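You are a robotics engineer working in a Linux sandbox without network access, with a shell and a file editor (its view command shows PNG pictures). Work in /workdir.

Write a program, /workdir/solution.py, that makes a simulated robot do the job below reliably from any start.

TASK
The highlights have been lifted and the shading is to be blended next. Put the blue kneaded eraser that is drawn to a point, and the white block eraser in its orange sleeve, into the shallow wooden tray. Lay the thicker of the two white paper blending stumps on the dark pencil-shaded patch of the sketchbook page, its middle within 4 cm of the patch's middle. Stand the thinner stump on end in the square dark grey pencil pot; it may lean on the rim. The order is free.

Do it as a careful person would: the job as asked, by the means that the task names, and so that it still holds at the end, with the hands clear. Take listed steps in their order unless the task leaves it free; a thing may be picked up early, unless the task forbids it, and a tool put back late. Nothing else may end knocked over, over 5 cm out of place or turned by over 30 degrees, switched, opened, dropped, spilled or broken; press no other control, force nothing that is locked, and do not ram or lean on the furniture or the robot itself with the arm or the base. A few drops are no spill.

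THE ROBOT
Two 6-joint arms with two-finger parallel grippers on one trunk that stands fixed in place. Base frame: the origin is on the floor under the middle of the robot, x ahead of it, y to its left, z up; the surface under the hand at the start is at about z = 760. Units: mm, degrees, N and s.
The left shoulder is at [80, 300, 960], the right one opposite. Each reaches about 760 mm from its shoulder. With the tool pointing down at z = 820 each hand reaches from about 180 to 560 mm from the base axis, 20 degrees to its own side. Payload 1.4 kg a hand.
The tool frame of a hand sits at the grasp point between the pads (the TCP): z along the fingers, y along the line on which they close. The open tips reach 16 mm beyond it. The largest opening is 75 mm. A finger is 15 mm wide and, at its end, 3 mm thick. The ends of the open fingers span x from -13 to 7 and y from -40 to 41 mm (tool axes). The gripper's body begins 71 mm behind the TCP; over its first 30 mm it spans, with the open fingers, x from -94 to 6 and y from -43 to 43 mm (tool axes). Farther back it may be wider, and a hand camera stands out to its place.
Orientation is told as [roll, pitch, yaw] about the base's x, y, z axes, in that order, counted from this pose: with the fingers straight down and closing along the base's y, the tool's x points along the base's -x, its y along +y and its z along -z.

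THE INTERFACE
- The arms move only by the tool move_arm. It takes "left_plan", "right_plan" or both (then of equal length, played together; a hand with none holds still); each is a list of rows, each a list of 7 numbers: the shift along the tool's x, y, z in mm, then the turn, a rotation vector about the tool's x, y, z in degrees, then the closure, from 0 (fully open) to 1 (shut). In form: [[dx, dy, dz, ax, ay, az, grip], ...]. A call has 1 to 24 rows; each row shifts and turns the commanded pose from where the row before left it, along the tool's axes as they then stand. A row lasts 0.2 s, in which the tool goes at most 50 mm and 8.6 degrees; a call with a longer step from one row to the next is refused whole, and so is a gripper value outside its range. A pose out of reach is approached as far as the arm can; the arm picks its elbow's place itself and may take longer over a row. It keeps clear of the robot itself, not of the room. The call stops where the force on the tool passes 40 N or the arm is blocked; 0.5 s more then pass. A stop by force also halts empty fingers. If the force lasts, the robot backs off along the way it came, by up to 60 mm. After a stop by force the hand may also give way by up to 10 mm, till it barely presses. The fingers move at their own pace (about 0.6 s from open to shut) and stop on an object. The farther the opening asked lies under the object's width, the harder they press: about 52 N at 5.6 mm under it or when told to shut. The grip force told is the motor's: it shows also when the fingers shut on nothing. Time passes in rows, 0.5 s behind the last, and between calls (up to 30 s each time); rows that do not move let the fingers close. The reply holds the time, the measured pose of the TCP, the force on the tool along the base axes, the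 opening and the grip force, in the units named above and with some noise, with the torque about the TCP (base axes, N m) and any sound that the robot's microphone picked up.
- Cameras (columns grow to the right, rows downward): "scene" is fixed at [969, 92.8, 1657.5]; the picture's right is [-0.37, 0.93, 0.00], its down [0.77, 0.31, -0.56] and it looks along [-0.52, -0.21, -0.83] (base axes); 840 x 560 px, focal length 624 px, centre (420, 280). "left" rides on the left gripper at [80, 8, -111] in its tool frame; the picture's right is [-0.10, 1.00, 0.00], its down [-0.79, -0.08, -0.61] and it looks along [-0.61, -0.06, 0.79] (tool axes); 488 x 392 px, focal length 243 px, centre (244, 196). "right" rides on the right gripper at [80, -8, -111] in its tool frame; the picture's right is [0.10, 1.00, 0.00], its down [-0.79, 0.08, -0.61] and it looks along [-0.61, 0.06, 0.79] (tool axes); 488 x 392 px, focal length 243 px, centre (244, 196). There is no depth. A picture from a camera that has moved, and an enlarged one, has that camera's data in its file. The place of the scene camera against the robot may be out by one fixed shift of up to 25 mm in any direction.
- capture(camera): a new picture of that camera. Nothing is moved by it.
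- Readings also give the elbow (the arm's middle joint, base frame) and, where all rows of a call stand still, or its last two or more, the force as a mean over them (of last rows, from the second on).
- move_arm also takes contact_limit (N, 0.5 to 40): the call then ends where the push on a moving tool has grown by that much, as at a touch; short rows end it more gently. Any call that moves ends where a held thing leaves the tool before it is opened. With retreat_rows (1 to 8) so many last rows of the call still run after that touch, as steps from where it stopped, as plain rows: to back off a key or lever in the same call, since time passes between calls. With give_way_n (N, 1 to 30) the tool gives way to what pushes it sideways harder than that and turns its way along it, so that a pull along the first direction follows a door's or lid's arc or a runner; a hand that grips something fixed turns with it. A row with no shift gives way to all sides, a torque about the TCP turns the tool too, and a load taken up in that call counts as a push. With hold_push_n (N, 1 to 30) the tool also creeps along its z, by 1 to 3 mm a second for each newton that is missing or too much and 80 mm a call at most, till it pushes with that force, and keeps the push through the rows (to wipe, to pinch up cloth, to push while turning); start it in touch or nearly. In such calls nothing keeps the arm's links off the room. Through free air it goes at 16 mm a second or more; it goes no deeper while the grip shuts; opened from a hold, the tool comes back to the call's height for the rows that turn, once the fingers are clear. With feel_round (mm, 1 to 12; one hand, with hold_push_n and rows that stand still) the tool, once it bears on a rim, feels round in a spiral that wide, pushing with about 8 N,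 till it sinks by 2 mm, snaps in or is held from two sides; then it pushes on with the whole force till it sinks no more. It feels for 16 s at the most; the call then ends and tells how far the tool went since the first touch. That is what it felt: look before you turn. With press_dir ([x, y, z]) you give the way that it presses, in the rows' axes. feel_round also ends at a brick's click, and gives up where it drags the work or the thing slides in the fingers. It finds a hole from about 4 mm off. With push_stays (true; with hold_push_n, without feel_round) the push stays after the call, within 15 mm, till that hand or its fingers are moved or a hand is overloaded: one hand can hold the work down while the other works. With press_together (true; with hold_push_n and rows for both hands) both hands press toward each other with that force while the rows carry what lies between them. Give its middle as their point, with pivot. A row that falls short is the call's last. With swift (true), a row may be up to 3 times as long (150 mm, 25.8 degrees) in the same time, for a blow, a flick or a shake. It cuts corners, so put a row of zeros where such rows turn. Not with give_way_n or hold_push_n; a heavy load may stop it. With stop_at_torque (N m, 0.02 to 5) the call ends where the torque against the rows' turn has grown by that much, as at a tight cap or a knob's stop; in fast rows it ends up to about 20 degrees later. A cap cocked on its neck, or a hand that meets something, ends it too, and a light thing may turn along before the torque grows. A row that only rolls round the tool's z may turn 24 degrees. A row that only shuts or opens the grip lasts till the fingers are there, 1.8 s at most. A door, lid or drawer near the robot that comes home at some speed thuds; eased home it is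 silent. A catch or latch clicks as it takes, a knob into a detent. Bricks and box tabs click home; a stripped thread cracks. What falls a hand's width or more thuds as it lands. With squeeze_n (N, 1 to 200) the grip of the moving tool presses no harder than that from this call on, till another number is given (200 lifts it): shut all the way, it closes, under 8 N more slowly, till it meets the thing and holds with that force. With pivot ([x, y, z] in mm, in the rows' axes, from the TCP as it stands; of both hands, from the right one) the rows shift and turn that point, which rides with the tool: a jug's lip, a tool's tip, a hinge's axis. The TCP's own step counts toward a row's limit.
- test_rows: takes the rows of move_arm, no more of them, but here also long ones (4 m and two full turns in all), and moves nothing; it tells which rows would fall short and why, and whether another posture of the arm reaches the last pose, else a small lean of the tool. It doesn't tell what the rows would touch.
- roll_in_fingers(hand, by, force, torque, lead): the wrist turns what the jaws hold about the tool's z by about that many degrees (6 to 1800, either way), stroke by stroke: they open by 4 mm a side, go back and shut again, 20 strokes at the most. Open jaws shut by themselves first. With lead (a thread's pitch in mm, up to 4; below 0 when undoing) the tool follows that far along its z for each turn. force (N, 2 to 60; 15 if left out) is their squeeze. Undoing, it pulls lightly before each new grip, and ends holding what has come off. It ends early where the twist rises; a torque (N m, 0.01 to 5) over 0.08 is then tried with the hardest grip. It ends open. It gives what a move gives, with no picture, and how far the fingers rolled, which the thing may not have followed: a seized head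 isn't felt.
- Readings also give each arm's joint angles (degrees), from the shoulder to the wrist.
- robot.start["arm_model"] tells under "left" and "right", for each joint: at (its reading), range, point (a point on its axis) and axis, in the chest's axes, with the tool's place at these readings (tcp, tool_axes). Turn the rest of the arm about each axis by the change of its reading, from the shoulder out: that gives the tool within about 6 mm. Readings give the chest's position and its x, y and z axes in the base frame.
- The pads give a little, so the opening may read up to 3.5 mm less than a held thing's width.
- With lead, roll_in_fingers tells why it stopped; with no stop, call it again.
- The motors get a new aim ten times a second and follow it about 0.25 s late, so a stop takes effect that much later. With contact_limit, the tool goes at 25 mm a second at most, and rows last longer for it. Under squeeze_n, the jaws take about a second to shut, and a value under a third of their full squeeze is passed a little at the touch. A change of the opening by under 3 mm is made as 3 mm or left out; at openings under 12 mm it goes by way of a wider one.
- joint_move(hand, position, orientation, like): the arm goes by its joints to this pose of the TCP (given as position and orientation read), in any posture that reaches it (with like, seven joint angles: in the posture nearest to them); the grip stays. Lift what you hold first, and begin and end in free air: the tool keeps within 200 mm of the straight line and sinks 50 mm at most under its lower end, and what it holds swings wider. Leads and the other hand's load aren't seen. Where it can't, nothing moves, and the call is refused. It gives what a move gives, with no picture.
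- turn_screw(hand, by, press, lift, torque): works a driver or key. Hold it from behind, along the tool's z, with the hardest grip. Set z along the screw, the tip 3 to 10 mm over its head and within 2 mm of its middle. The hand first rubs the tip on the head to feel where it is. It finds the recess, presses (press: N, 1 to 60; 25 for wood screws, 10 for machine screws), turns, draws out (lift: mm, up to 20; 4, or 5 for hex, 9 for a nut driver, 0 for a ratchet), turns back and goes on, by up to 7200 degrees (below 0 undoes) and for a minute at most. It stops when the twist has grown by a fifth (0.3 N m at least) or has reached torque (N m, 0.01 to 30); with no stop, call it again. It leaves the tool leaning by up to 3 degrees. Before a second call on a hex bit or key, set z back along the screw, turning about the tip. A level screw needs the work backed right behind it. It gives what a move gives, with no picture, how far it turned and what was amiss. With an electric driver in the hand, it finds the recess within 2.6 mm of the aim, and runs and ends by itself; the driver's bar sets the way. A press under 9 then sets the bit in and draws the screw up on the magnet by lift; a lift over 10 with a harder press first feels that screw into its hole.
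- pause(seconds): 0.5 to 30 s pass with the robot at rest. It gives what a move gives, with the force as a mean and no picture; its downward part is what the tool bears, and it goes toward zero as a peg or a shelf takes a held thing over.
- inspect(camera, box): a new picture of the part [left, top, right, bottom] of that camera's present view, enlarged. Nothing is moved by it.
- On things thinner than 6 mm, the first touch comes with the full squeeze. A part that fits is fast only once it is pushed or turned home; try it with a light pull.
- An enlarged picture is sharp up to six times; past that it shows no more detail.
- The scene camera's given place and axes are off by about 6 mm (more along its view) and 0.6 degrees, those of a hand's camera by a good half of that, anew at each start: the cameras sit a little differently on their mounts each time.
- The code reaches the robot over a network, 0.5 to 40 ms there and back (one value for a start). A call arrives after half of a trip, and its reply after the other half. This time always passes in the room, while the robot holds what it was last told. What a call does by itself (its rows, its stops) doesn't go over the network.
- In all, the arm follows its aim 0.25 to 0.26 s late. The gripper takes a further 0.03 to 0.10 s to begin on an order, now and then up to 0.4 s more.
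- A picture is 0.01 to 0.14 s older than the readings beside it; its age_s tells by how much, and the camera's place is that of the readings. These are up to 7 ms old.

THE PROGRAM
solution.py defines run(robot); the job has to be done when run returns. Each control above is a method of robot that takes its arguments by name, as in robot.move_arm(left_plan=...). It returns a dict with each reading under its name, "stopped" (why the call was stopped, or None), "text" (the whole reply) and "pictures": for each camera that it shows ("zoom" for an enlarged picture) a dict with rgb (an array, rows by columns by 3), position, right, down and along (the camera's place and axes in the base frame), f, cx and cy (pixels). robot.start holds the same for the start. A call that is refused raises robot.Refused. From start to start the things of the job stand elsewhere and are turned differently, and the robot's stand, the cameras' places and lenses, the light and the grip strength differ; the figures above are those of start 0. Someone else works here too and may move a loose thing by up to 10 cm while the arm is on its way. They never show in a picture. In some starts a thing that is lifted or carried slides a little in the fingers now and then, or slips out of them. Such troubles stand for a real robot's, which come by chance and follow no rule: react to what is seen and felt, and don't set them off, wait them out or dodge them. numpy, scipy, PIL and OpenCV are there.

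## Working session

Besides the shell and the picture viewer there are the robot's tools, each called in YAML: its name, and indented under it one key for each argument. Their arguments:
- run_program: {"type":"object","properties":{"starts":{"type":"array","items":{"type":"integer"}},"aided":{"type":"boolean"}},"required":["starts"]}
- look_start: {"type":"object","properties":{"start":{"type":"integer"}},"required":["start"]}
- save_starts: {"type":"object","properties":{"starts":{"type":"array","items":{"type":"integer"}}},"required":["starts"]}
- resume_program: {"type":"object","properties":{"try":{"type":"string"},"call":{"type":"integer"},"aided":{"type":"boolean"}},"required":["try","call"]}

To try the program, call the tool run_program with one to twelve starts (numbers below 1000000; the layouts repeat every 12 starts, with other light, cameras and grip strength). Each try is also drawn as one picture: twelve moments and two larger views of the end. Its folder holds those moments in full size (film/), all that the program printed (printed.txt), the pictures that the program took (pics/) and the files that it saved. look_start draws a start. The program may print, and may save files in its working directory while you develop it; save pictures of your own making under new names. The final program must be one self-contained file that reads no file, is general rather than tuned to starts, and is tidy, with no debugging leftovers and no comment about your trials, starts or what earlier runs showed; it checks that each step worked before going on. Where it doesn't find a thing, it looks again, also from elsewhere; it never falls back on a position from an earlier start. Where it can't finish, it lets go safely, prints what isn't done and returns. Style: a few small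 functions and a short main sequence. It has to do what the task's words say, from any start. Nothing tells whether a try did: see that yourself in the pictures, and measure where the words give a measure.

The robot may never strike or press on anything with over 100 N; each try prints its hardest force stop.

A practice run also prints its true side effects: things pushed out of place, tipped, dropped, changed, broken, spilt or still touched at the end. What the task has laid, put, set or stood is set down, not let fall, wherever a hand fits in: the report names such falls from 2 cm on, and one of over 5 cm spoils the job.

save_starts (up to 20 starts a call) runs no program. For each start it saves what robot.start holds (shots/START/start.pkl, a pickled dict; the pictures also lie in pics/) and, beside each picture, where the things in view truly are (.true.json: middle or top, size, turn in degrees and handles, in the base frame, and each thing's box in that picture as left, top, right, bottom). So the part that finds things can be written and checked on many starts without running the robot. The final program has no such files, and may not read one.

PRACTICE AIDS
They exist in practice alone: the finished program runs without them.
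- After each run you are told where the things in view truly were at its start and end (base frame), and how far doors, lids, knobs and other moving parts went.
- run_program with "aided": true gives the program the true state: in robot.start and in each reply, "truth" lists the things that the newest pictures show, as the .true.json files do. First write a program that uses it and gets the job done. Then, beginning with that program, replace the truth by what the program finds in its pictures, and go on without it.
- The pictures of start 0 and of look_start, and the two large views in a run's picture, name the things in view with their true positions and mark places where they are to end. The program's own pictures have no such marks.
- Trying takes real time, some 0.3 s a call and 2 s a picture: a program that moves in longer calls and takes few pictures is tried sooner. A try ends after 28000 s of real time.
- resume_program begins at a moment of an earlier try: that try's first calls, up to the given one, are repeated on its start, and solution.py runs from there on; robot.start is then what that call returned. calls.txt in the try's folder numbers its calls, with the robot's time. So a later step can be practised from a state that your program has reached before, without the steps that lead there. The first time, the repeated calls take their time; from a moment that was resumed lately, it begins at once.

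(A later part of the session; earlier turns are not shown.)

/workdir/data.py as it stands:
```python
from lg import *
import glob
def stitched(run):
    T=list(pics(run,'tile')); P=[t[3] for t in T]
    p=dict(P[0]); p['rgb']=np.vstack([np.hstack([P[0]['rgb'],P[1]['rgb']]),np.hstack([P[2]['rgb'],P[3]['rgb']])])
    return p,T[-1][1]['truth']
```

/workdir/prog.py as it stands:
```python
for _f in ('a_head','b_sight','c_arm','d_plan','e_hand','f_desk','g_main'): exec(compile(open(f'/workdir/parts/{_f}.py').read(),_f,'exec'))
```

```bash
cd /workdir; cat parts/x_pot.py parts/x_dev.py; for d in runs/044_*; do echo == $d; grep -E "STAGE|MOVED|plan |gap [0-9]|foot|end thin" $d/dbg.txt | cut -c1-170 | head -22; done
```

```text
# dev only: thin stump alone, with the truth at each stage in the pot
_isdone=Desk.is_done
Desk.is_done=lambda d,n: n!='thin stump' or _isdone(d,n)
def stage(tag):
    def after(r,h,*a,**k):
        if 'stand' in stack():
            T={t['name']:t for t in h.robot.r.inspect(camera='scene',box=[0,0,840,560])['truth']}
            s,p=T.get('thin blending stump'),T.get('pencil pot')
            dbg(' STAGE',tag,a if tag!='touch' else '',round(h.position[2],1),h.gap,s and p and (np.subtract(s['centre'],p['centre'])[:2],s['foot_top_z']),p and (p['centre'][:2],p['yaw']))
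    return after
wrap(Hand,'touch_down',stage('touch')); wrap(Hand,'rise',stage('rise')); wrap(Hand,'set_gap',stage('gap'))
# dev only
import pickle, sys, time
LOG=[]; LAST={}
NAMES={'kneaded eraser':'pointed kneaded eraser','block eraser':'white block eraser','thick stump':'thick blending stump','thin stump':'thin blending stump','tray':'wooden tool tray','pot':'pencil pot','book':'sketchbook','phone':'mobile phone'}
DBG=open('dbg.txt','w'); CUR=['']
def dbg(*a): print(len(LOG)-1,*a,file=DBG,flush=True)
def stack():
    f=sys._getframe(2); o=[]
    while f and f.f_code.co_name!='run':
        if f.f_code.co_name[0] not in '<_' and f.f_code.co_name not in('f','w','keep'): o.append(f.f_code.co_name)
        f=f.f_back
    return '/'.join(o[::-1])
class Spy:
    def __init__(s,r): s.r=r; s.start=r.start; s.Refused=r.Refused; s.keep('start',{},r.start)
    def keep(s,n,k,rep):
        T={t['name']:t for t in rep.get('truth') or []}
        for a,b in NAMES.items():
            if b in T:
                t={x:y for x,y in T[b].items() if x not in('name','size')}
                if a in LAST and a!=CUR[0] and norm(np.subtract(t['centre'],LAST[a]['centre']))>4: dbg('MOVED',a,np.subtract(t['centre'],LAST[a]['centre']),stack())
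                LAST[a]=t
        LOG.append(dict(call=n,args=k,tag=stack()+':'+CUR[0],truth=dict(LAST),reply={a:b for a,b in rep.items() if a not in('truth','text')}))
        if rep.get('stopped'): dbg('STOP',rep['stopped'],stack())
    def __getattr__(s,n):
        def f(**k):
            rep=getattr(s.r,n)(**k); s.keep(n,k,rep); return rep
        return f
def tell(t):
    if t is None: return 'None'
    if t.name in LAST:
        T=LAST[t.name]; u=Thing(t.name,np.array(T['centre'][:2]),T.get('yaw',t.yaw)); d=u.local(t.xy)
        return f'{t.name[:5]} {t.score:.2f} ({d[0]:.0f},{d[1]:.0f},{(t.yaw-u.yaw+45)%90-45:.0f})'
    return f'{t.name[:5]} {t.score:.2f} {t.xy.round()} {t.yaw:.0f}'
def wrap(owner,name,after):
    g=getattr(owner,name) if owner else globals()[name]
    def w(*a,**k):
        r=g(*a,**k); after(r,*a,**k); return r
    if owner: setattr(owner,name,w)
    else: globals()[name]=w
wrap(None,'sight',lambda r,v,t,*a,**k: 'recognise' in stack() or dbg(' sight',stack().split('/')[-1],tell(r)))
wrap(None,'recognise',lambda r,v,t: dbg(' recog',tell(r),r and r.floor-FLOOR))
wrap(None,'foot_error',lambda r,v,f,a: dbg(' foot',None if r is None else r.round(),f.round(),LAST.get('thin stump')))
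wrap(None,'plan',lambda r,d,n,f: dbg('plan',n,*vars(r[0]).values(),'RELAY' if r[1] else ''))
wrap(Desk,'survey',lambda r,d: dbg('survey',d.shift.round(),sorted(x[:5] for x in d.arrived),'|'.join(tell(t) for t in d.things.values())))
wrap(Hand,'touch_down',lambda r,h,p,a: dbg(' touch',(h.position-p).round(),h.gap))
wrap(None,'pick',lambda r,h,*a: dbg(' gap',h.gap))
_transfer=transfer
def transfer(desk,name):
    CUR[0]=name
    try: _transfer(desk,name)
    except Setback as e: dbg('SETBACK',e); raise
_run=run
def run(robot):
    try: _run(Spy(robot))
    finally:
        for n in GOALS:
            if n in LAST:
                T=LAST[n]; g=LAST.get(GOALS[n])
                dbg('end',n,Thing('tray',np.array(g['centre'][:2]),g['yaw']).local(T['centre']).round() if g else T['centre'],T['centre'][2],T.get('foot_top_z'))
        pickle.dump(LOG,open('log.pkl','wb'))
== runs/044_start3000
6 plan thin stump left 20 0 30 0 RELAY
34  gap 6.4
57 plan thin stump left 48 180 -18 0 
84  gap 6.6
91  foot [ 1.  4. -3.] [722.   4. 917.] {'centre': [710.0, 18.0, 976.0], 'yaw': -28.0, 'tilt': 102, 'foot_top_z': [911.0, 1040.0]}
98  foot [-10.  -2.  11.] [717.  -3. 882.] {'centre': [706.0, 11.0, 941.0], 'yaw': -28.0, 'tilt': 102, 'foot_top_z': [877.0, 1006.0]}
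109  STAGE touch  878.3 6.6 (array([-9.,  4.]), [763.0, 892.0]) ([717.0, 5.0], 10.0)
110  STAGE rise (10,) 880.4 6.6 (array([-10.,   5.]), [764.0, 893.0]) ([717.0, 5.0], 10.0)
116  STAGE touch  877.8 6.6 (array([-27.,  18.]), [763.0, 892.0]) ([717.0, 5.0], 10.0)
117  STAGE rise (1,) 878.6 6.6 (array([-27.,  18.]), [763.0, 892.0]) ([717.0, 5.0], 10.0)
118  STAGE gap (14.6,) 878.8 14.6 (array([-30.,  21.]), [763.0, 891.0]) ([717.0, 5.0], 10.0)
119  STAGE rise (8,) 880.3 14.6 (array([-30.,  21.]), [763.0, 891.0]) ([717.0, 5.0], 10.0)
120  STAGE gap (27.6,) 879.4 27.6 (array([-30.,  21.]), [763.0, 891.0]) ([717.0, 5.0], 10.0)
121  STAGE rise (110,) 989.1 27.6 (array([-30.,  21.]), [763.0, 891.0]) ([717.0, 5.0], 10.0)
127 end thin stump [-26.  26.] 827.0 [763.0, 891.0]
== runs/044_start3001
6 plan thin stump left 48 180 0 0 
26  gap 6.6
32  foot [-8. -8.  8.] [586.  48. 913.] {'centre': [587.0, 41.0, 980.0], 'yaw': -6.0, 'tilt': 77, 'foot_top_z': [915.0, 1044.0]}
39  foot [-12.  -9.  11.] [590.  56. 869.] {'centre': [591.0, 48.0, 938.0], 'yaw': -6.0, 'tilt': 77, 'foot_top_z': [874.0, 1002.0]}
50  STAGE touch  871.4 6.6 (array([ 9., -1.]), [763.0, 892.0]) ([584.0, 50.0], 126.0)
51  STAGE rise (10,) 877.3 6.6 (array([7., 0.]), [768.0, 896.0]) ([584.0, 50.0], 126.0)
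58  STAGE touch  871.2 6.6 (array([32., -4.]), [763.0, 891.0]) ([584.0, 50.0], 125.0)
59  STAGE rise (1,) 871.7 6.6 (array([32., -4.]), [763.0, 891.0]) ([584.0, 50.0], 125.0)
60  STAGE gap (14.6,) 871.2 14.4 (array([35., -5.]), [763.0, 890.0]) ([584.0, 50.0], 125.0)
61  STAGE rise (8,) 873.2 14.4 (array([35., -5.]), [763.0, 890.0]) ([584.0, 50.0], 125.0)
62  STAGE gap (27.6,) 874.0 27.6 (array([35., -5.]), [763.0, 890.0]) ([584.0, 50.0], 125.0)
63  STAGE rise (110,) 984.9 27.6 (array([35., -5.]), [763.0, 890.0]) ([584.0, 50.0], 125.0)
69 end thin stump [-24. -26.] 826.0 [763.0, 890.0]
== runs/044_start3002
6 plan thin stump left -48 180 30 0 
40  gap 6.7
46  foot [13. -6. -9.] [578.   3. 914.] {'centre': [566.0, 4.0, 973.0], 'yaw': 43.0, 'tilt': 86, 'foot_top_z': [909.0, 1038.0]}
53  foot [11. -6. -8.] [566.   8. 883.] {'centre': [555.0, 8.0, 942.0], 'yaw': 45.0, 'tilt': 86, 'foot_top_z': [878.0, 1007.0]}
64  STAGE touch  891.3 6.7 (array([ -5., -10.]), [767.0, 896.0]) ([563.0, 18.0], -122.0)
65  STAGE rise (10,) 894.1 6.7 (array([-9., -9.]), [768.0, 897.0]) ([563.0, 18.0], -122.0)
71  STAGE touch  889.4 6.7 (array([-26., -12.]), [765.0, 894.0]) ([566.0, 17.0], -123.0)
72  STAGE rise (1,) 889.5 6.7 (array([-26., -12.]), [765.0, 894.0]) ([566.0, 17.0], -123.0)
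73  STAGE gap (14.7,) 889.4 14.8 (array([-28., -11.]), [763.0, 891.0]) ([566.0, 17.0], -124.0)
74  STAGE rise (8,) 891.0 14.4 (array([-29., -11.]), [763.0, 891.0]) ([566.0, 17.0], -124.0)
75  STAGE gap (27.7,) 890.9 27.8 (array([-33.,  -8.]), [763.0, 890.0]) ([566.0, 17.0], -124.0)
76  STAGE rise (110,) 998.9 27.8 (array([-35.,  -7.]), [763.0, 890.0]) ([566.0, 17.0], -124.0)
82 end thin stump [ 25. -25.] 826.0 [763.0, 890.0]
== runs/044_start3003
6 plan thin stump left 48 180 -10 0 
28  gap 6.7
34  foot [-11.   5.  11.] [617.  78. 919.] {'centre': [627.0, 81.0, 990.0], 'yaw': -148.0, 'tilt': 82, 'foot_top_z': [925.0, 1055.0]}
41  foot [-12.   4.  10.] [625.  73. 867.] {'centre': [634.0, 75.0, 937.0], 'yaw': -149.0, 'tilt': 81, 'foot_top_z': [872.0, 1002.0]}
52  STAGE touch  872.2 6.7 (array([9., 7.]), [763.0, 893.0]) ([628.0, 69.0], -23.0)
53  STAGE rise (10,) 874.8 6.7 (array([7., 8.]), [765.0, 895.0]) ([628.0, 69.0], -23.0)
59  STAGE touch  871.5 6.7 (array([32., 14.]), [763.0, 893.0]) ([628.0, 69.0], -23.0)
60  STAGE rise (1,) 871.1 6.7 (array([32., 14.]), [763.0, 893.0]) ([628.0, 69.0], -23.0)
61  STAGE gap (14.7,) 871.3 14.7 (array([36., 14.]), [763.0, 892.0]) ([628.0, 69.0], -23.0)
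62  STAGE rise (8,) 870.5 14.7 (array([36., 14.]), [763.0, 892.0]) ([628.0, 69.0], -23.0)
63  STAGE gap (27.7,) 872.9 27.5 (array([36., 14.]), [763.0, 892.0]) ([628.0, 69.0], -23.0)
64  STAGE rise (110,) 980.9 27.5 (array([36., 14.]), [763.0, 892.0]) ([628.0, 69.0], -23.0)
70 end thin stump [28. 27.] 828.0 [763.0, 892.0]
== runs/044_start3009
6 plan thin stump left -48 0 0 6 
26  gap 6.6
32  foot [ 21. -11.  -5.] [705.  36. 914.] {'centre': [718.0, 33.0, 949.0], 'yaw': 141.0, 'tilt': 77, 'foot_top_z': [884.0, 1013.0]}
39  foot [20. -8. -8.] [680.  47. 878.] {'centre': [694.0, 44.0, 913.0], 'yaw': 140.0, 'tilt': 76, 'foot_top_z': [849.0, 978.0]}
47  STAGE touch  903.8 6.6 (array([11., -9.]), [763.0, 891.0]) ([688.0, 51.0], -178.0)
48  STAGE rise (10,) 905.4 6.6 (array([ 9., -8.]), [763.0, 891.0]) ([688.0, 51.0], -178.0)
55  STAGE touch  905.0 6.6 (array([31., -9.]), [765.0, 892.0]) ([694.0, 51.0], -178.0)
56  STAGE rise (1,) 906.1 6.6 (array([31., -9.]), [765.0, 892.0]) ([694.0, 51.0], -178.0)
56 MOVED pot [-6.  0. -4.] transfer/transfer/stand/let_go/set_gap/play
57  STAGE gap (14.6,) 905.6 14.7 (array([-1., 13.]), [761.0, 865.0]) ([688.0, 51.0], -178.0)
58  STAGE rise (8,) 905.1 14.7 (array([-1., 13.]), [761.0, 865.0]) ([688.0, 51.0], -178.0)
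59  STAGE gap (27.6,) 906.1 27.6 (array([-1., 13.]), [761.0, 865.0]) ([688.0, 51.0], -178.0)
60  STAGE rise (110,) 1018.8 27.6 (array([-1., 13.]), [761.0, 865.0]) ([688.0, 51.0], -178.0)
66 plan thin stump right -48 180 20 0 RELAY
245 end thin stump [  1. -13.] 813.0 [761.0, 865.0]
== runs/044_start3016
6 plan thin stump left -48 0 -10 -6 
30  gap 6.5
36  foot [  4. -11.  -6.] [450. 166. 918.] {'centre': [457.0, 158.0, 976.0], 'yaw': 142.0, 'tilt': 79, 'foot_top_z': [911.0, 1040.0]}
43  foot [ 4. -7. -6.] [439. 177. 882.] {'centre': [447.0, 171.0, 941.0], 'yaw': 144.0, 'tilt': 79, 'foot_top_z': [876.0, 1005.0]}
56  STAGE touch  881.5 6.5 (array([  9., -11.]), [763.0, 892.0]) ([439.0, 175.0], -91.0)
57  STAGE rise (10,) 891.0 6.5 (array([  8., -11.]), [772.0, 901.0]) ([439.0, 175.0], -91.0)
64  STAGE touch  881.2 6.5 (array([ 24., -24.]), [763.0, 891.0]) ([439.0, 175.0], -91.0)
65  STAGE rise (1,) 882.6 6.5 (array([ 24., -24.]), [764.0, 893.0]) ([439.0, 175.0], -91.0)
66  STAGE gap (14.5,) 881.1 14.5 (array([ 25., -26.]), [763.0, 890.0]) ([439.0, 175.0], -91.0)
67  STAGE rise (8,) 887.0 14.5 (array([ 25., -26.]), [763.0, 890.0]) ([439.0, 175.0], -91.0)
68  STAGE gap (27.5,) 887.3 27.5 (array([ 25., -26.]), [763.0, 890.0]) ([439.0, 175.0], -91.0)
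69  STAGE rise (110,) 997.0 27.5 (array([ 25., -26.]), [763.0, 890.0]) ([439.0, 175.0], -91.0)
74 end thin stump [26. 25.] 827.0 [763.0, 890.0]
== runs/044_start3017
6 plan thin stump left -48 0 0 0 
28  gap 6.7
35  foot [ 8. -7. -8.] [632. 108. 916.] {'centre': [646.0, 106.0, 958.0], 'yaw': 151.0, 'tilt': 72, 'foot_top_z': [895.0, 1021.0]}
42  foot [ 7. -6. -7.] [623. 116. 887.] {'centre': [637.0, 115.0, 932.0], 'yaw': 153.0, 'tilt': 72, 'foot_top_z': [869.0, 995.0]}
52  STAGE touch  892.5 6.5 (array([15., -3.]), [763.0, 889.0]) ([625.0, 118.0], 105.0)
53  STAGE rise (10,) 894.2 6.5 (array([12., -1.]), [763.0, 888.0]) ([625.0, 118.0], 105.0)
60  STAGE touch  892.8 6.5 (array([ 30., -13.]), [763.0, 888.0]) ([631.0, 116.0], 110.0)
61  STAGE rise (1,) 893.6 6.5 (array([ 30., -13.]), [763.0, 888.0]) ([631.0, 116.0], 110.0)
62  STAGE gap (14.5,) 893.4 14.7 (array([ 30., -13.]), [763.0, 888.0]) ([631.0, 116.0], 110.0)
63  STAGE rise (8,) 899.6 14.7 (array([ 30., -13.]), [763.0, 888.0]) ([631.0, 116.0], 110.0)
64  STAGE gap (27.5,) 899.8 27.5 (array([ 30., -13.]), [763.0, 888.0]) ([631.0, 116.0], 110.0)
65  STAGE rise (110,) 1007.6 27.5 (array([ 30., -13.]), [763.0, 888.0]) ([631.0, 116.0], 110.0)
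71 end thin stump [-22. -24.] 825.0 [763.0, 888.0]
== runs/044_start3018
6 plan thin stump left 48 180 0 0 
31  gap 7.2
37  foot [-0.  2.  1.] [592.  78. 917.] {'centre': [605.0, 89.0, 979.0], 'yaw': -152.0, 'tilt': 80, 'foot_top_z': [914.0, 1044.0]}
44  foot [-0.  0.  0.] [591.  75. 875.] {'centre': [602.0, 84.0, 937.0], 'yaw': -149.0, 'tilt': 80, 'foot_top_z': [873.0, 1002.0]}
55  STAGE touch  875.3 7.2 (array([12.,  8.]), [763.0, 893.0]) ([594.0, 79.0], 168.0)
56  STAGE rise (10,) 879.9 7.2 (array([10.,  8.]), [767.0, 896.0]) ([594.0, 79.0], 168.0)
63  STAGE touch  874.8 7.2 (array([30., 19.]), [763.0, 892.0]) ([594.0, 79.0], 168.0)
64  STAGE rise (1,) 875.7 7.2 (array([30., 19.]), [764.0, 892.0]) ([594.0, 79.0], 168.0)
65  STAGE gap (15.2,) 874.2 15.1 (array([31., 20.]), [763.0, 891.0]) ([594.0, 79.0], 168.0)
66  STAGE rise (8,) 877.1 15.1 (array([31., 20.]), [763.0, 891.0]) ([594.0, 79.0], 168.0)
67  STAGE gap (28.2,) 876.4 28.1 (array([31., 20.]), [763.0, 891.0]) ([594.0, 79.0], 168.0)
68  STAGE rise (110,) 988.1 28.1 (array([31., 20.]), [763.0, 891.0]) ([594.0, 79.0], 168.0)
74 end thin stump [-26. -26.] 827.0 [763.0, 891.0]
== runs/044_start3019
6 plan thin stump left 0 0 30 0 RELAY
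28  gap 6.6
49 plan thin stump right 48 180 0 0 
71  gap 6.6
77  foot [-15.  -3.  12.] [625.   6. 917.] {'centre': [622.0, 21.0, 991.0], 'yaw': -132.0, 'tilt': 78, 'foot_top_z': [927.0, 1056.0]}
84  foot [-17.  -6.  12.] [638.   8. 868.] {'centre': [637.0, 20.0, 942.0], 'yaw': -131.0, 'tilt': 78, 'foot_top_z': [877.0, 1006.0]}
95  STAGE touch  864.8 6.6 (array([12., 10.]), [763.0, 892.0]) ([626.0, 11.0], -176.0)
96  STAGE rise (10,) 866.6 6.6 (array([11.,  9.]), [764.0, 893.0]) ([626.0, 11.0], -176.0)
102  STAGE touch  865.0 6.6 (array([25., 24.]), [763.0, 892.0]) ([627.0, 12.0], -177.0)
103  STAGE rise (1,) 864.9 6.6 (array([25., 24.]), [763.0, 892.0]) ([627.0, 12.0], -177.0)
104  STAGE gap (14.6,) 864.8 14.5 (array([25., 26.]), [763.0, 891.0]) ([627.0, 12.0], -177.0)
105  STAGE rise (8,) 864.2 14.5 (array([25., 26.]), [763.0, 891.0]) ([627.0, 12.0], -177.0)
106  STAGE gap (27.6,) 865.7 27.7 (array([25., 26.]), [763.0, 891.0]) ([627.0, 12.0], -177.0)
107  STAGE rise (110,) 974.6 27.7 (array([25., 26.]), [763.0, 891.0]) ([627.0, 12.0], -177.0)
113 end thin stump [-26. -25.] 827.0 [763.0, 891.0]
== runs/044_start3020
6 plan thin stump left 0 180 10 0 RELAY
27  gap 6.7
47 plan thin stump left 48 180 0 0 
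69  gap 6.7
75  foot [-13. -15.   6.] [721.  61. 919.] {'centre': [725.0, 69.0, 989.0], 'yaw': -135.0, 'tilt': 76, 'foot_top_z': [925.0, 1054.0]}
82  foot [-15. -15.   6.] [730.  74. 867.] {'centre': [734.0, 82.0, 938.0], 'yaw': -137.0, 'tilt': 76, 'foot_top_z': [874.0, 1002.0]}
93  STAGE touch  868.6 6.7 (array([17., 10.]), [763.0, 892.0]) ([724.0, 71.0], -84.0)
94  STAGE rise (10,) 870.3 6.7 (array([15., 11.]), [763.0, 891.0]) ([724.0, 71.0], -84.0)
102  STAGE touch  868.0 6.7 (array([25., 23.]), [763.0, 891.0]) ([729.0, 73.0], -88.0)
103  STAGE rise (1,) 869.3 6.7 (array([25., 23.]), [763.0, 891.0]) ([729.0, 73.0], -88.0)
104  STAGE gap (14.7,) 869.1 14.6 (array([25., 25.]), [763.0, 891.0]) ([729.0, 73.0], -88.0)
105  STAGE rise (8,) 868.8 14.6 (array([25., 26.]), [763.0, 890.0]) ([729.0, 73.0], -88.0)
106  STAGE gap (27.7,) 868.4 27.6 (array([25., 26.]), [763.0, 890.0]) ([729.0, 73.0], -88.0)
107  STAGE rise (110,) 977.7 27.6 (array([25., 26.]), [763.0, 890.0]) ([729.0, 73.0], -88.0)
113 end thin stump [-25.  26.] 827.0 [763.0, 890.0]
== runs/044_start3022
6 plan thin stump left 48 180 0 0 
28  gap 6.8
34  foot [-13. -18.  16.] [686. 162. 921.] {'centre': [689.0, 151.0, 1000.0], 'yaw': -14.0, 'tilt': 78, 'foot_top_z': [936.0, 1065.0]}
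41  foot [-12. -21.  14.] [694. 181. 861.] {'centre': [697.0, 167.0, 940.0], 'yaw': -13.0, 'tilt': 77, 'foot_top_z': [875.0, 1004.0]}
52  STAGE touch  861.1 6.8 (array([15., -3.]), [763.0, 892.0]) ([683.0, 173.0], -69.0)
53  STAGE rise (10,) 868.6 6.8 (array([15., -3.]), [770.0, 898.0]) ([683.0, 173.0], -69.0)
59  STAGE touch  861.3 6.8 (array([ 33., -11.]), [763.0, 892.0]) ([685.0, 172.0], -68.0)
60  STAGE rise (1,) 862.1 6.8 (array([ 33., -11.]), [763.0, 892.0]) ([685.0, 172.0], -68.0)
61  STAGE gap (14.8,) 861.9 14.8 (array([ 34., -13.]), [763.0, 891.0]) ([685.0, 172.0], -68.0)
62  STAGE rise (8,) 864.6 14.8 (array([ 34., -14.]), [763.0, 891.0]) ([685.0, 172.0], -68.0)
63  STAGE gap (27.8,) 861.9 27.8 (array([ 34., -14.]), [763.0, 891.0]) ([685.0, 172.0], -68.0)
64  STAGE rise (110,) 973.5 27.8 (array([ 34., -14.]), [763.0, 891.0]) ([685.0, 172.0], -68.0)
70 end thin stump [26. 26.] 827.0 [763.0, 891.0]
== runs/044_start3023
6 plan thin stump left 48 180 -18 0 
30  gap 6.7
37  foot [13.  7. -3.] [719. 107. 918.] {'centre': [709.0, 114.0, 969.0], 'yaw': 22.0, 'tilt': 98, 'foot_top_z': [904.0, 1034.0]}
44  foot [14.  8. -3.] [704. 100. 883.] {'centre': [694.0, 108.0, 934.0], 'yaw': 21.0, 'tilt': 98, 'foot_top_z': [869.0, 999.0]}
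54  STAGE touch  886.5 6.7 (array([-11.,  -3.]), [763.0, 893.0]) ([705.0, 109.0], -42.0)
55  STAGE rise (10,) 893.3 6.7 (array([-13.,  -2.]), [768.0, 898.0]) ([705.0, 109.0], -42.0)
62  STAGE touch  886.0 6.7 (array([-27.,  -5.]), [763.0, 893.0]) ([705.0, 109.0], -42.0)
63  STAGE rise (1,) 886.9 6.7 (array([-27.,  -5.]), [763.0, 893.0]) ([705.0, 109.0], -42.0)
64  STAGE gap (14.7,) 885.3 14.7 (array([-34.,  -4.]), [763.0, 891.0]) ([705.0, 109.0], -42.0)
65  STAGE rise (8,) 888.3 14.7 (array([-34.,  -4.]), [763.0, 891.0]) ([705.0, 109.0], -42.0)
66  STAGE gap (27.7,) 888.1 27.7 (array([-36.,  -2.]), [763.0, 890.0]) ([705.0, 109.0], -42.0)
67  STAGE rise (110,) 998.2 27.7 (array([-36.,  -2.]), [763.0, 890.0]) ([705.0, 109.0], -42.0)
73 end thin stump [-25. -26.] 826.0 [763.0, 890.0]
```

```bash
cd /workdir; ls runs/044_start3009 runs/044_start3009/pics | head -60; cat upics.py
```

```text
runs/044_start3009:
calls.txt
dbg.txt
film
film.png
log.pkl
pics
printed.txt
solution.py

runs/044_start3009/pics:
000_left.json
000_left.png
000_right.json
000_right.png
000_scene.json
000_scene.png
004_zoom.json
004_zoom.png
005_zoom.json
005_zoom.png
006_zoom.json
006_zoom.png
007_zoom.json
007_zoom.png
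011_left.json
011_left.png
016_left.json
016_left.png
020_left.json
020_left.png
023_left.json
023_left.png
036_zoom.json
036_zoom.png
037_zoom.json
037_zoom.png
038_zoom.json
038_zoom.png
039_zoom.json
039_zoom.png
044_zoom.json
044_zoom.png
045_zoom.json
045_zoom.png
046_zoom.json
046_zoom.png
047_zoom.json
047_zoom.png
057_zoom.json
057_zoom.png
059_zoom.json
059_zoom.png
068_zoom.json
068_zoom.png
071_zoom.json
071_zoom.png
073_zoom.json
073_zoom.png
075_zoom.json
from data import *
from prog import *
import json
def pic(run,name):
    p=json.load(open(f'runs/{run}/pics/{name}.json')); p['rgb']=cv2.imread(f'runs/{run}/pics/{name}.png')[...,::-1].copy(); return p
def over(run,first):
    R=[pic(run,f'{first+k:03d}_zoom') for k in range(4)]
    return dict(R[0],rgb=np.vstack([np.hstack([R[0]['rgb'],R[1]['rgb']]),np.hstack([R[2]['rgb'],R[3]['rgb']])]))
def crop(p,c,r=100,s=2):
    u=np.clip(project(p,np.array(c,float)).astype(int),r,np.array(p['rgb'].shape[1::-1])-r)
    return cv2.resize(p['rgb'][u[1]-r:u[1]+r,u[0]-r:u[0]+r],None,fx=s,fy=s)
```

```bash
cd /workdir; cat parts/b_sight.py
```

```text
# ---------------------------------------------------------------- reading pictures

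Colour = namedtuple("Colour", "light red blue")  # logarithms of blue, of red / green and of blue / red


class View:
    """A picture whose colours can be read at points of the room."""

    def __init__(self, picture, tint):
        self.origin = np.array(picture["position"], "f4")
        right, down, along = (np.array(picture[key]) for key in ("right", "down", "along"))
        self.lens = np.column_stack([picture["f"] * right + picture["cx"] * along,
                                     picture["f"] * down + picture["cy"] * along, along]).astype("f4")
        rgb = cv2.GaussianBlur(picture["rgb"].astype("f4"), (0, 0), 1)
        rgb = np.where(rgb > 250, (rgb / tint).max(-1, keepdims=True), rgb / tint)  # overexposed white stays white
        red, green, blue = cv2.split(np.log(rgb / np.percentile(rgb[..., 1], 90) + 0.025))
        self.layers = np.array([blue, red - green, blue - red], "f4")
        self.layers[:, [0, -1], :] = self.layers[:, :, [0, -1]] = np.nan

    def pixels(self, points):
        rays = (points.astype("f4") - self.origin) @ self.lens
        return (rays[..., :2] / np.maximum(rays[..., 2:], 1)).astype("i4")

    def hide(self, corners):
        """Blank out a convex body and what lies behind it."""
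        mask = cv2.fillConvexPoly(np.zeros(self.layers.shape[1:], "u1"), cv2.convexHull(self.pixels(corners)), 1)
        self.layers[:, cv2.dilate(mask, np.ones((7, 7))) > 0] = np.nan

    def colours(self, points):
        _, rows, columns = self.layers.shape
        column, row = np.moveaxis(self.pixels(points), -1, 0)
        index = row.clip(0, rows - 1) * columns + column.clip(0, columns - 1)
        return Colour(*self.layers.reshape(3, -1).take(index, 1))

    def prober(self, middles, axis, rounded):
        """A reader of colours at offsets (along, across, up) from each of the middles.

        For a rounded thing, across is taken square to the line of sight.
        """
        side = np.cross(self.origin - middles if rounded else UP, axis).reshape(-1, 1, 3)
        side, middles = (side / norm(side)[..., None]).astype("f4"), middles[:, None].astype("f4")

        def probe(*offsets):
            along, across, up = (np.float32(o).reshape(-1, 1) for o in np.broadcast_arrays(*offsets))
            return self.colours(middles + np.float32(along * axis + up * UP) + across * side)

        return probe


def tint_of(picture):
    """The colour that white paper has in this light."""
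    rgb = cv2.blur(picture["rgb"], (5, 5)).reshape(-1, 3).astype("f4")
    rgb = rgb[(rgb.min(1) > 0.6 * rgb.max(1)) & (rgb.max(1) < 250)]
    white = np.median(rgb[rgb.min(1) >= np.percentile(rgb.min(1), 85)], 0)
    return white / white[1]


def page_of(view):
    """Points well inside the clean white paper on the table."""
    points = square(DESK, 500, 6)
    colour, side = view.colours(points), int(np.sqrt(len(points)))
    white = (abs(colour.red) < 0.08) & (abs(colour.blue) < 0.15) & (colour.light > -0.5)
    white &= table_outline(view).find_simplex(points[:, :2]) >= 0
    return points[cv2.erode(white.reshape(side, side).astype("u1"), np.ones((5, 5))).ravel() > 0]


def casts_in(picture, page, tint):
    """By what factors the page differs from a tint, wherever a picture shows it neither hidden nor overexposed."""
    view = View(picture, tint)
    view.layers[:, picture["rgb"].max(-1) > 244] = np.nan
    light, red, blue = view.colours(page)
    return np.exp(np.column_stack([red, 0 * red, red + blue]))[(abs(red) < 0.35) & (abs(blue) < 0.5) & (light > -0.6)]


def ramp(value, none, full):
    """Evidence that grows from 0 to 1 as the value goes from `none` to `full`."""
    return np.clip((value - none) / (full - none), 0, 1)


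def within(value, low, high, soft):
    return ramp(np.minimum(value - low, high - value), -soft, soft)


def share(evidence, parts=1):
    """The mean of evidence, multiplied over its parts. What is out of sight counts for a little over half."""
    evidence = np.where(np.isnan(evidence), 0.65, evidence)
    return evidence.reshape(len(evidence), parts, -1).mean(-1).prod(-1)


def grey(colour):
    return within(colour.red, -0.15, 0.22, 0.05) * within(colour.blue, -0.55, 0.25, 0.1)


def pale(colour):
    return grey(colour) * ramp(colour.light, -1.8, -1.4) * ramp(colour.red + colour.blue, 0.14, 0.06)


def dark(colour):
    return within(colour.red, -0.2, 0.3, 0.05) * within(colour.blue, -0.85, 0.3, 0.1) * ramp(colour.light, -0.4, -0.8)


def teal(colour):
    return within(colour.red, -0.42, -0.14, 0.04) * within(colour.blue, 0.07, 0.55, 0.04)


def cream(colour):
    return within(colour.red, 0.03, 0.26, 0.04) * within(colour.blue, -0.55, 0, 0.05)


def wood(colour, glare=0.0):
    return within(colour.red, 0.16 - glare / 3, 0.48, 0.04) * within(colour.blue, -1.15, glare - 0.42, 0.08)


def lime(colour):
    return ramp(colour.red, 0, -0.1) * ramp(colour.blue, -0.5, -0.8)


def cloth(colour):
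    return ramp(colour.blue, -1.0, -1.2)


# ---------------------------------------------------------------- how the things look

def oval(length, width, count=20):
    angles = np.linspace(0, 2 * np.pi, count, endpoint=False) - np.pi / 4
    return length / 2 * np.cos(angles), width / 2 * np.sin(angles)


def frame(length, width, count=24):
    along, across = oval(2, 2, count)
    reach = np.maximum(abs(along), abs(across))
    return length / 2 * along / reach, width / 2 * across / reach


def ridge(probe, along, width, up):
    """Evidence of a pale rod: lighter than the shade along its sides, and of another tint than what lies beside it."""
    core, evidence, shaded = probe(along, 0, up), 1, 0
    for side in (-1, 1):
        flank, rim, halo, beside = (probe(along, side * (width / 2 + out), up) for out in (-2, 1, 3, 5))
        shade, tint = core.light - np.minimum(rim.light, halo.light), beside.blue - core.blue
        lighter, tinted = ramp(shade, 0.03, 0.13), np.maximum(ramp(tint, 0, 0.04), ramp(tint, -0.02, -0.12))
        evidence = evidence * grey(flank) * (0.8 * np.maximum(lighter, tinted) + 0.2 * np.minimum(lighter, tinted))
        shaded = np.maximum(shaded, ramp(shade, 0.06, 0.16))
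    return evidence * shaded * pale(core)


def stump_likeness(probe, length, width, height):
    """A pale rod that ends in slim, darker tips."""
    def slim(along):
        core, sides = probe(along, 0, height / 2), [probe(along, across, height / 2) for across in (-8, 8)]
        return grey(core) * np.minimum(*[np.maximum(ramp(side.light - core.light, 0.02, 0.12),
                                                    ramp(core.blue - side.blue, 0.15, 0.4)) for side in sides])

    ends = np.repeat([-1, 1], 2)
    shaft = ridge(probe, np.linspace(-1, 1, 14) * (length / 2 - 1.6 * width), width, height / 2)
    neck, tip, beyond = (ends * (length / 2 + np.tile(out, 2)) for out in ((-24, -30), (-4, -7), (6, 12)))
    necks, tips = probe(neck, 0, height / 2), probe(tip, 0, height / 2)
    darker = 0.6 * grey(tips) * ramp(necks.light - tips.light, 0.05, 0.3)
    return (share(shaft, 2) * (0.35 + 0.65 * share(np.maximum(slim(tip), darker)))
            * (0.5 + 0.5 * share(1 - np.maximum(slim(beyond), ridge(probe, beyond, width, height / 2)))))


def kneaded_likeness(probe, length, width, height):
    """A teal drop whose point lies along its axis. Fingers may have pressed it narrower."""
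    def drop(length, width):
        along, across = oval(length, width)
        return probe(along, across * (1 - 0.7 * along / length), height / 2)

    core, inside, outside = drop(length - 11, 7), drop(length - 11, width - 11), drop(length + 13, width + 13)
    strength = share(within(core.red, -0.38, -0.19, 0.03))
    return share(teal(core), 4) * (0.6 + 0.4 * share(teal(inside))) * share(1 - teal(outside), 2) * (0.6 + 0.4 * strength)


def block_likeness(probe, length, width, height):
    """A white end, an orange sleeve with light lettering, and a white strip. Glare may turn the sleeve grey."""
    end = probe(np.tile([12, 25], 4), np.repeat([-7.5, -3, 3, 7.5], 2), height)
    around = probe(np.tile([17, 34], 4), [-17, -8, -14, -3, 14, 3, 17, 8], height)
    along = np.linspace(-21, 4, 7)
    sleeve, beside = (probe(np.tile(along, 2), np.repeat([-across, across], 7), height) for across in (7.5, 19))
    orange = (ramp(sleeve.red - end.red.mean(-1, keepdims=True), 0.04, 0.12) * ramp(sleeve.red, 0.75, 0.65)
              * ramp(end.blue.mean(-1, keepdims=True) - sleeve.blue, 0.0, 0.15))
    glaring = 0.9 * grey(sleeve) * np.maximum(cloth(beside), wood(beside))
    letters = probe(along, 0, height).light.mean(-1) - sleeve.light.reshape(-1, 2, 7).mean(-1).max(-1)
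    strip = grey(probe(-27.5, [-7, 0, 7], height))
    return (share(pale(end)) ** 2 * share(np.fmax(orange, glaring), 2) * (0.5 + 0.5 * share(ramp(letters, 0.03, 0.13)))
            * (0.6 + 0.4 * share(strip)) * (0.4 + 0.6 * share(ramp(end.light - around.light, 0.05, 0.4))))


def tray_likeness(probe, length, width, height):
    """Wood that ends on all four sides, with no cloth showing inside."""
    def ring(out):
        return probe(*frame(length + out, width + out, 32), height)

    rim = np.nan_to_num(np.fmax(wood(ring(-6), 0.1), wood(ring(-20), 0.1)), nan=0.9)
    outside = np.nan_to_num(1 - wood(ring(15)), nan=0.8)
    inside = np.nan_to_num(1 - cloth(ring(-42)), nan=1)
    return np.sqrt(share(rim * outside * inside, 4) * share(np.fmax(wood(ring(-42), 0.2), wood(ring(-80), 0.2))))


def pot_likeness(probe, length, width, height):
    """A dark grey box with a darker hollow, among things of other colours."""
    rim, hollow = probe(*frame(length - 3, width - 3), height), probe(*frame(length - 16, width - 16), height)
    base = probe(*frame(length - 10, width - 10), 4)
    outside = sum(share(1 - dark(probe(*frame(length + 14, width + 14), up))) for up in (0, height))
    return (share(dark(rim)) * share(dark(base)) * share(dark(hollow))
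            * share(ramp(rim.light - hollow.light, 0.03, 0.15)) * np.minimum(1, np.sqrt(outside)))


def patch_likeness(probe, length, width, height):
    """A dark half oval on the light page, whose straight side, on its left, is the page's edge."""
    angles, left = np.radians(np.linspace(8, 172, 21)), 0.38 * width
    inside, outside = (probe((length / 2 + out) * np.cos(angles),
                             left - np.minimum((width + 10 + out) * np.sin(angles), width + out), height)
                       for out in (-7, 6))
    along = np.linspace(-0.4, 0.4, 9) * length
    straight, edge, beyond = (probe(along, left + out, height) for out in (-7, 7, 22))
    return (share(grey(inside) * pale(outside) * ramp(outside.light - inside.light, 0.1, 0.4), 3)
            * share(grey(straight)) * (0.4 + 0.6 * share(1 - grey(edge))) * (0.3 + 0.7 * share(1 - pale(beyond))))


def headphones_likeness(probe, length, width, height):
    along, across = np.meshgrid(*[np.linspace(-55, 55, 9)] * 2)
    return ramp(np.nan_to_num(lime(probe(along, across, height / 2))).mean(-1), 0, 0.3)


def cream_rod(probe, along):
    """Evidence of the thin stump in the air, where the cloth's glow tints it."""
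    core = probe(along, 0, 0)
    evidence = cream(core)
    for side in (-1, 1):
        flank, beside = probe(along, 2 * side, 0), probe(along, 7 * side, 0)
        contrast = np.maximum((core.light - beside.light) / 3, abs(core.blue - beside.blue))
        evidence = evidence * ramp(core.light - flank.light, 0.5, 0.25) * ramp(contrast, 0.04, 0.12)
    return evidence


def foot_likeness(probe):
    """A shaft that begins a little way from the point, which is too slim and dim to count."""
    shaft = np.linspace(15, 81, 12)
    blends_in = 0.5 * np.min([cream(probe(shaft, across, 0)) for across in (-7, 0, 7)], 0)
    return (share(np.maximum(cream_rod(probe, shaft), blends_in), 3) * share(ramp(probe(shaft, 0, 0).light, -2.4, -0.6))
            * (0.2 + 0.8 * share(1 - cream_rod(probe, [7, 3, -1, -5]))))


def stump_middle(probe, length, width, height):
    core, ring = probe(0, 0, height / 2), probe(*oval(width + 3, width + 3, 8), height / 2)
    return pale(core) * ramp(core.light - ring.light, 0.08, 0.16)


# For each thing: its likeness, the least score that counts, a quick test for its middle,
# the step of the search, and the turn after which it looks the same.
Look = namedtuple("Look", "likeness least sieve spacing period")
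LOOKS = {
    "kneaded eraser": Look(kneaded_likeness, 0.75, lambda probe, *size: teal(probe(0, 0, 8)), 3, 360),
    "block eraser": Look(block_likeness, 0.68, lambda probe, *size: pale(probe(*oval(36, 36), 13)), 3.5, 360),
    "thick stump": Look(stump_likeness, 0.6, stump_middle, 3, 180),
    "thin stump": Look(stump_likeness, 0.55, stump_middle, 2.5, 180),
    "tray": Look(tray_likeness, 0.53, lambda probe, *size: wood(probe(*oval(80, 80), 4), 0.2), 7, 180),
    "pot": Look(pot_likeness, 0.45, lambda probe, *size: dark(probe(0, 0, 50)), 6, 90),
    "patch": Look(patch_likeness, 0.36, lambda probe, *size: grey(probe(*oval(50, 50), 5)), 9, 360),
    "headphones": Look(headphones_likeness, 0.4, lambda probe, *size: lime(probe(*oval(70, 70), 40)), 16, 1),
}


def square(middle, reach, spacing):
    offsets = np.arange(-int(reach / spacing), int(reach / spacing) + 1) * spacing
    return middle + np.stack(np.meshgrid(offsets, offsets, 0), -1).reshape(-1, 3)


def table_outline(view):
    """The outline round the table's cloth, drawn out to the far side, where the picture may end early."""
    points = square(DESK, 800, 4)
    side = int(np.sqrt(len(points)))
    seen = np.nan_to_num(cloth(view.colours(points))).reshape(side, side) > 0.5
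    seen = cv2.morphologyEx(cv2.medianBlur(seen.astype("u1"), 3), cv2.MORPH_OPEN, np.ones((7, 7)))
    points = points[cv2.dilate(seen, np.ones((5, 5))).ravel() > 0, :2]
    return Delaunay(cv2.convexHull(np.vstack([points, points + [400, 0]]).astype("f4"))[:, 0])


def best_fits(view, name, middles, yaws):
    scores = np.array([LOOKS[name].likeness(view.prober(middles, heading(yaw), "stump" in name), *SIZES[name]) for yaw in yaws])
    return scores.max(0), yaws[scores.argmax(0)]


def find(view, name, middle, reach, count=1, outline=None, yaw=None):
    """The places near a point on a level surface that look most like the thing, the best first."""
    _, _, sieve, spacing, period = LOOKS[name]
    length, width, height = SIZES[name]
    turn_step = min(15, 208 * spacing / length)
    middles = square(middle, reach, spacing)
    if outline is not None:
        middles = middles[outline.find_simplex(middles[:, :2]) >= 0]
    middles = middles[(sieve(view.prober(middles, heading(0), False), *SIZES[name]) > 0.3).any(-1)]
    if not len(middles):
        return []
    yaws = np.arange(0, period, turn_step) if yaw is None else yaw + np.arange(-4, 5) * min(turn_step, 5)
    scores, yaws = best_fits(view, name, middles, yaws)
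    found = []
    for _ in range(count + 2):
        best = scores.argmax()
        near = square(middles[best], max(8, 1.5 * spacing), spacing / 4)
        fine, fine_yaws = best_fits(view, name, near, yaws[best] + np.linspace(-1, 1, 9) * turn_step)
        top = fine >= 0.97 * fine.max()
        found.append(Thing(name, near[top, :2].mean(0), fine_yaws[top].mean(), fine.max(), middle[2]))
        scores[(abs(found[-1].local(middles)) < [length / 2 + 20, width / 2 + 8]).all(-1)] = 0
    return sorted(found, key=lambda thing: -thing.score)[:count]


def sight(view, thing, reach, lenience=1.0, aligned=False):
    """The thing as a view shows it near where it is thought to be (if `aligned`, turned much as thought), or None."""
    found = find(view, thing.name, thing.at(thing.floor), reach, yaw=thing.yaw if aligned else None)
    return turned_like(found[0], thing) if found and found[0].score > LOOKS[thing.name].least * lenience else None


def turned_like(seen, known):
    """The sighting with that of its equal-looking turns which is nearest to the known one."""
    period = LOOKS[seen.name].period
    return replace(seen, yaw=known.yaw + (seen.yaw - known.yaw + period / 2) % period - period / 2)


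def recognise(view, known):
    """The thing close to its known place. A hand's camera is not quite where it is read, so the height is fitted too."""
    def belief(seen):
        return seen.score * np.exp(-((seen.floor - FLOOR) / 40) ** 2 - (norm(seen.xy - known.xy) / 70) ** 2)

    fits = [sight(view, replace(known, floor=FLOOR + lift), 45, 0.7, True) for lift in range(-24, 25, 8)]
    return max(filter(None, fits), key=belief, default=None)


def foot_error(view, foot, axis):
    """How far, across the line of sight, a held stump's lower end is from where it is reckoned to be."""
    line = (foot - view.origin) / norm(foot - view.origin)
    feet = square(foot, 60, 2)
    scores = np.max([foot_likeness(view.prober(feet, turn(line * tilt) @ axis, True)) for tilt in range(-28, 29, 4)], 0)
    scores = scores * (1 - 0.5 * (norm(feet - foot) / 70) ** 2)
    if scores.max() < 0.3:
        return None
    error = feet[(scores > 0.9 * scores.max()) & (norm(feet - feet[scores.argmax()]) < 15)].mean(0) - foot
    return error - dot(error, line) * line


def pot_is_filled(view, pot):
    """Whether a piece of a stump shows in the pot's mouth or over its rim."""
    def in_mouth(probe):
        core, sides = probe([-4, 0, 4], 0, 0), [probe([-4, 0, 4], across, 0) for across in (-8, 8)]
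        return share(grey(core) * ramp(core.light - np.maximum(sides[0].light, sides[1].light), 0.3, 0.6))

    def over_rim(probe):
        along = np.linspace(2, 20, 7)
        return share(cream_rod(probe, along) * ramp(probe(along, 0, 0).light, -2.6, -2.2))

    spots = square(pot.at(TABLE + pot.size[2]), 55, 1.5)
    inset = pot.size[0] / 2 - abs(pot.local(spots)).max(-1)
    leans = [turn(heading(yaw) * 18) @ UP for yaw in range(0, 360, 30)]
    return (max(in_mouth(view.prober(spots[inset > 9], heading(yaw), True)).max() for yaw in range(0, 180, 15)) > 0.8
            or max(over_rim(view.prober(spots[(inset > 2) & (inset < 12)], lean, True)).max() for lean in leans) > 0.8)
```

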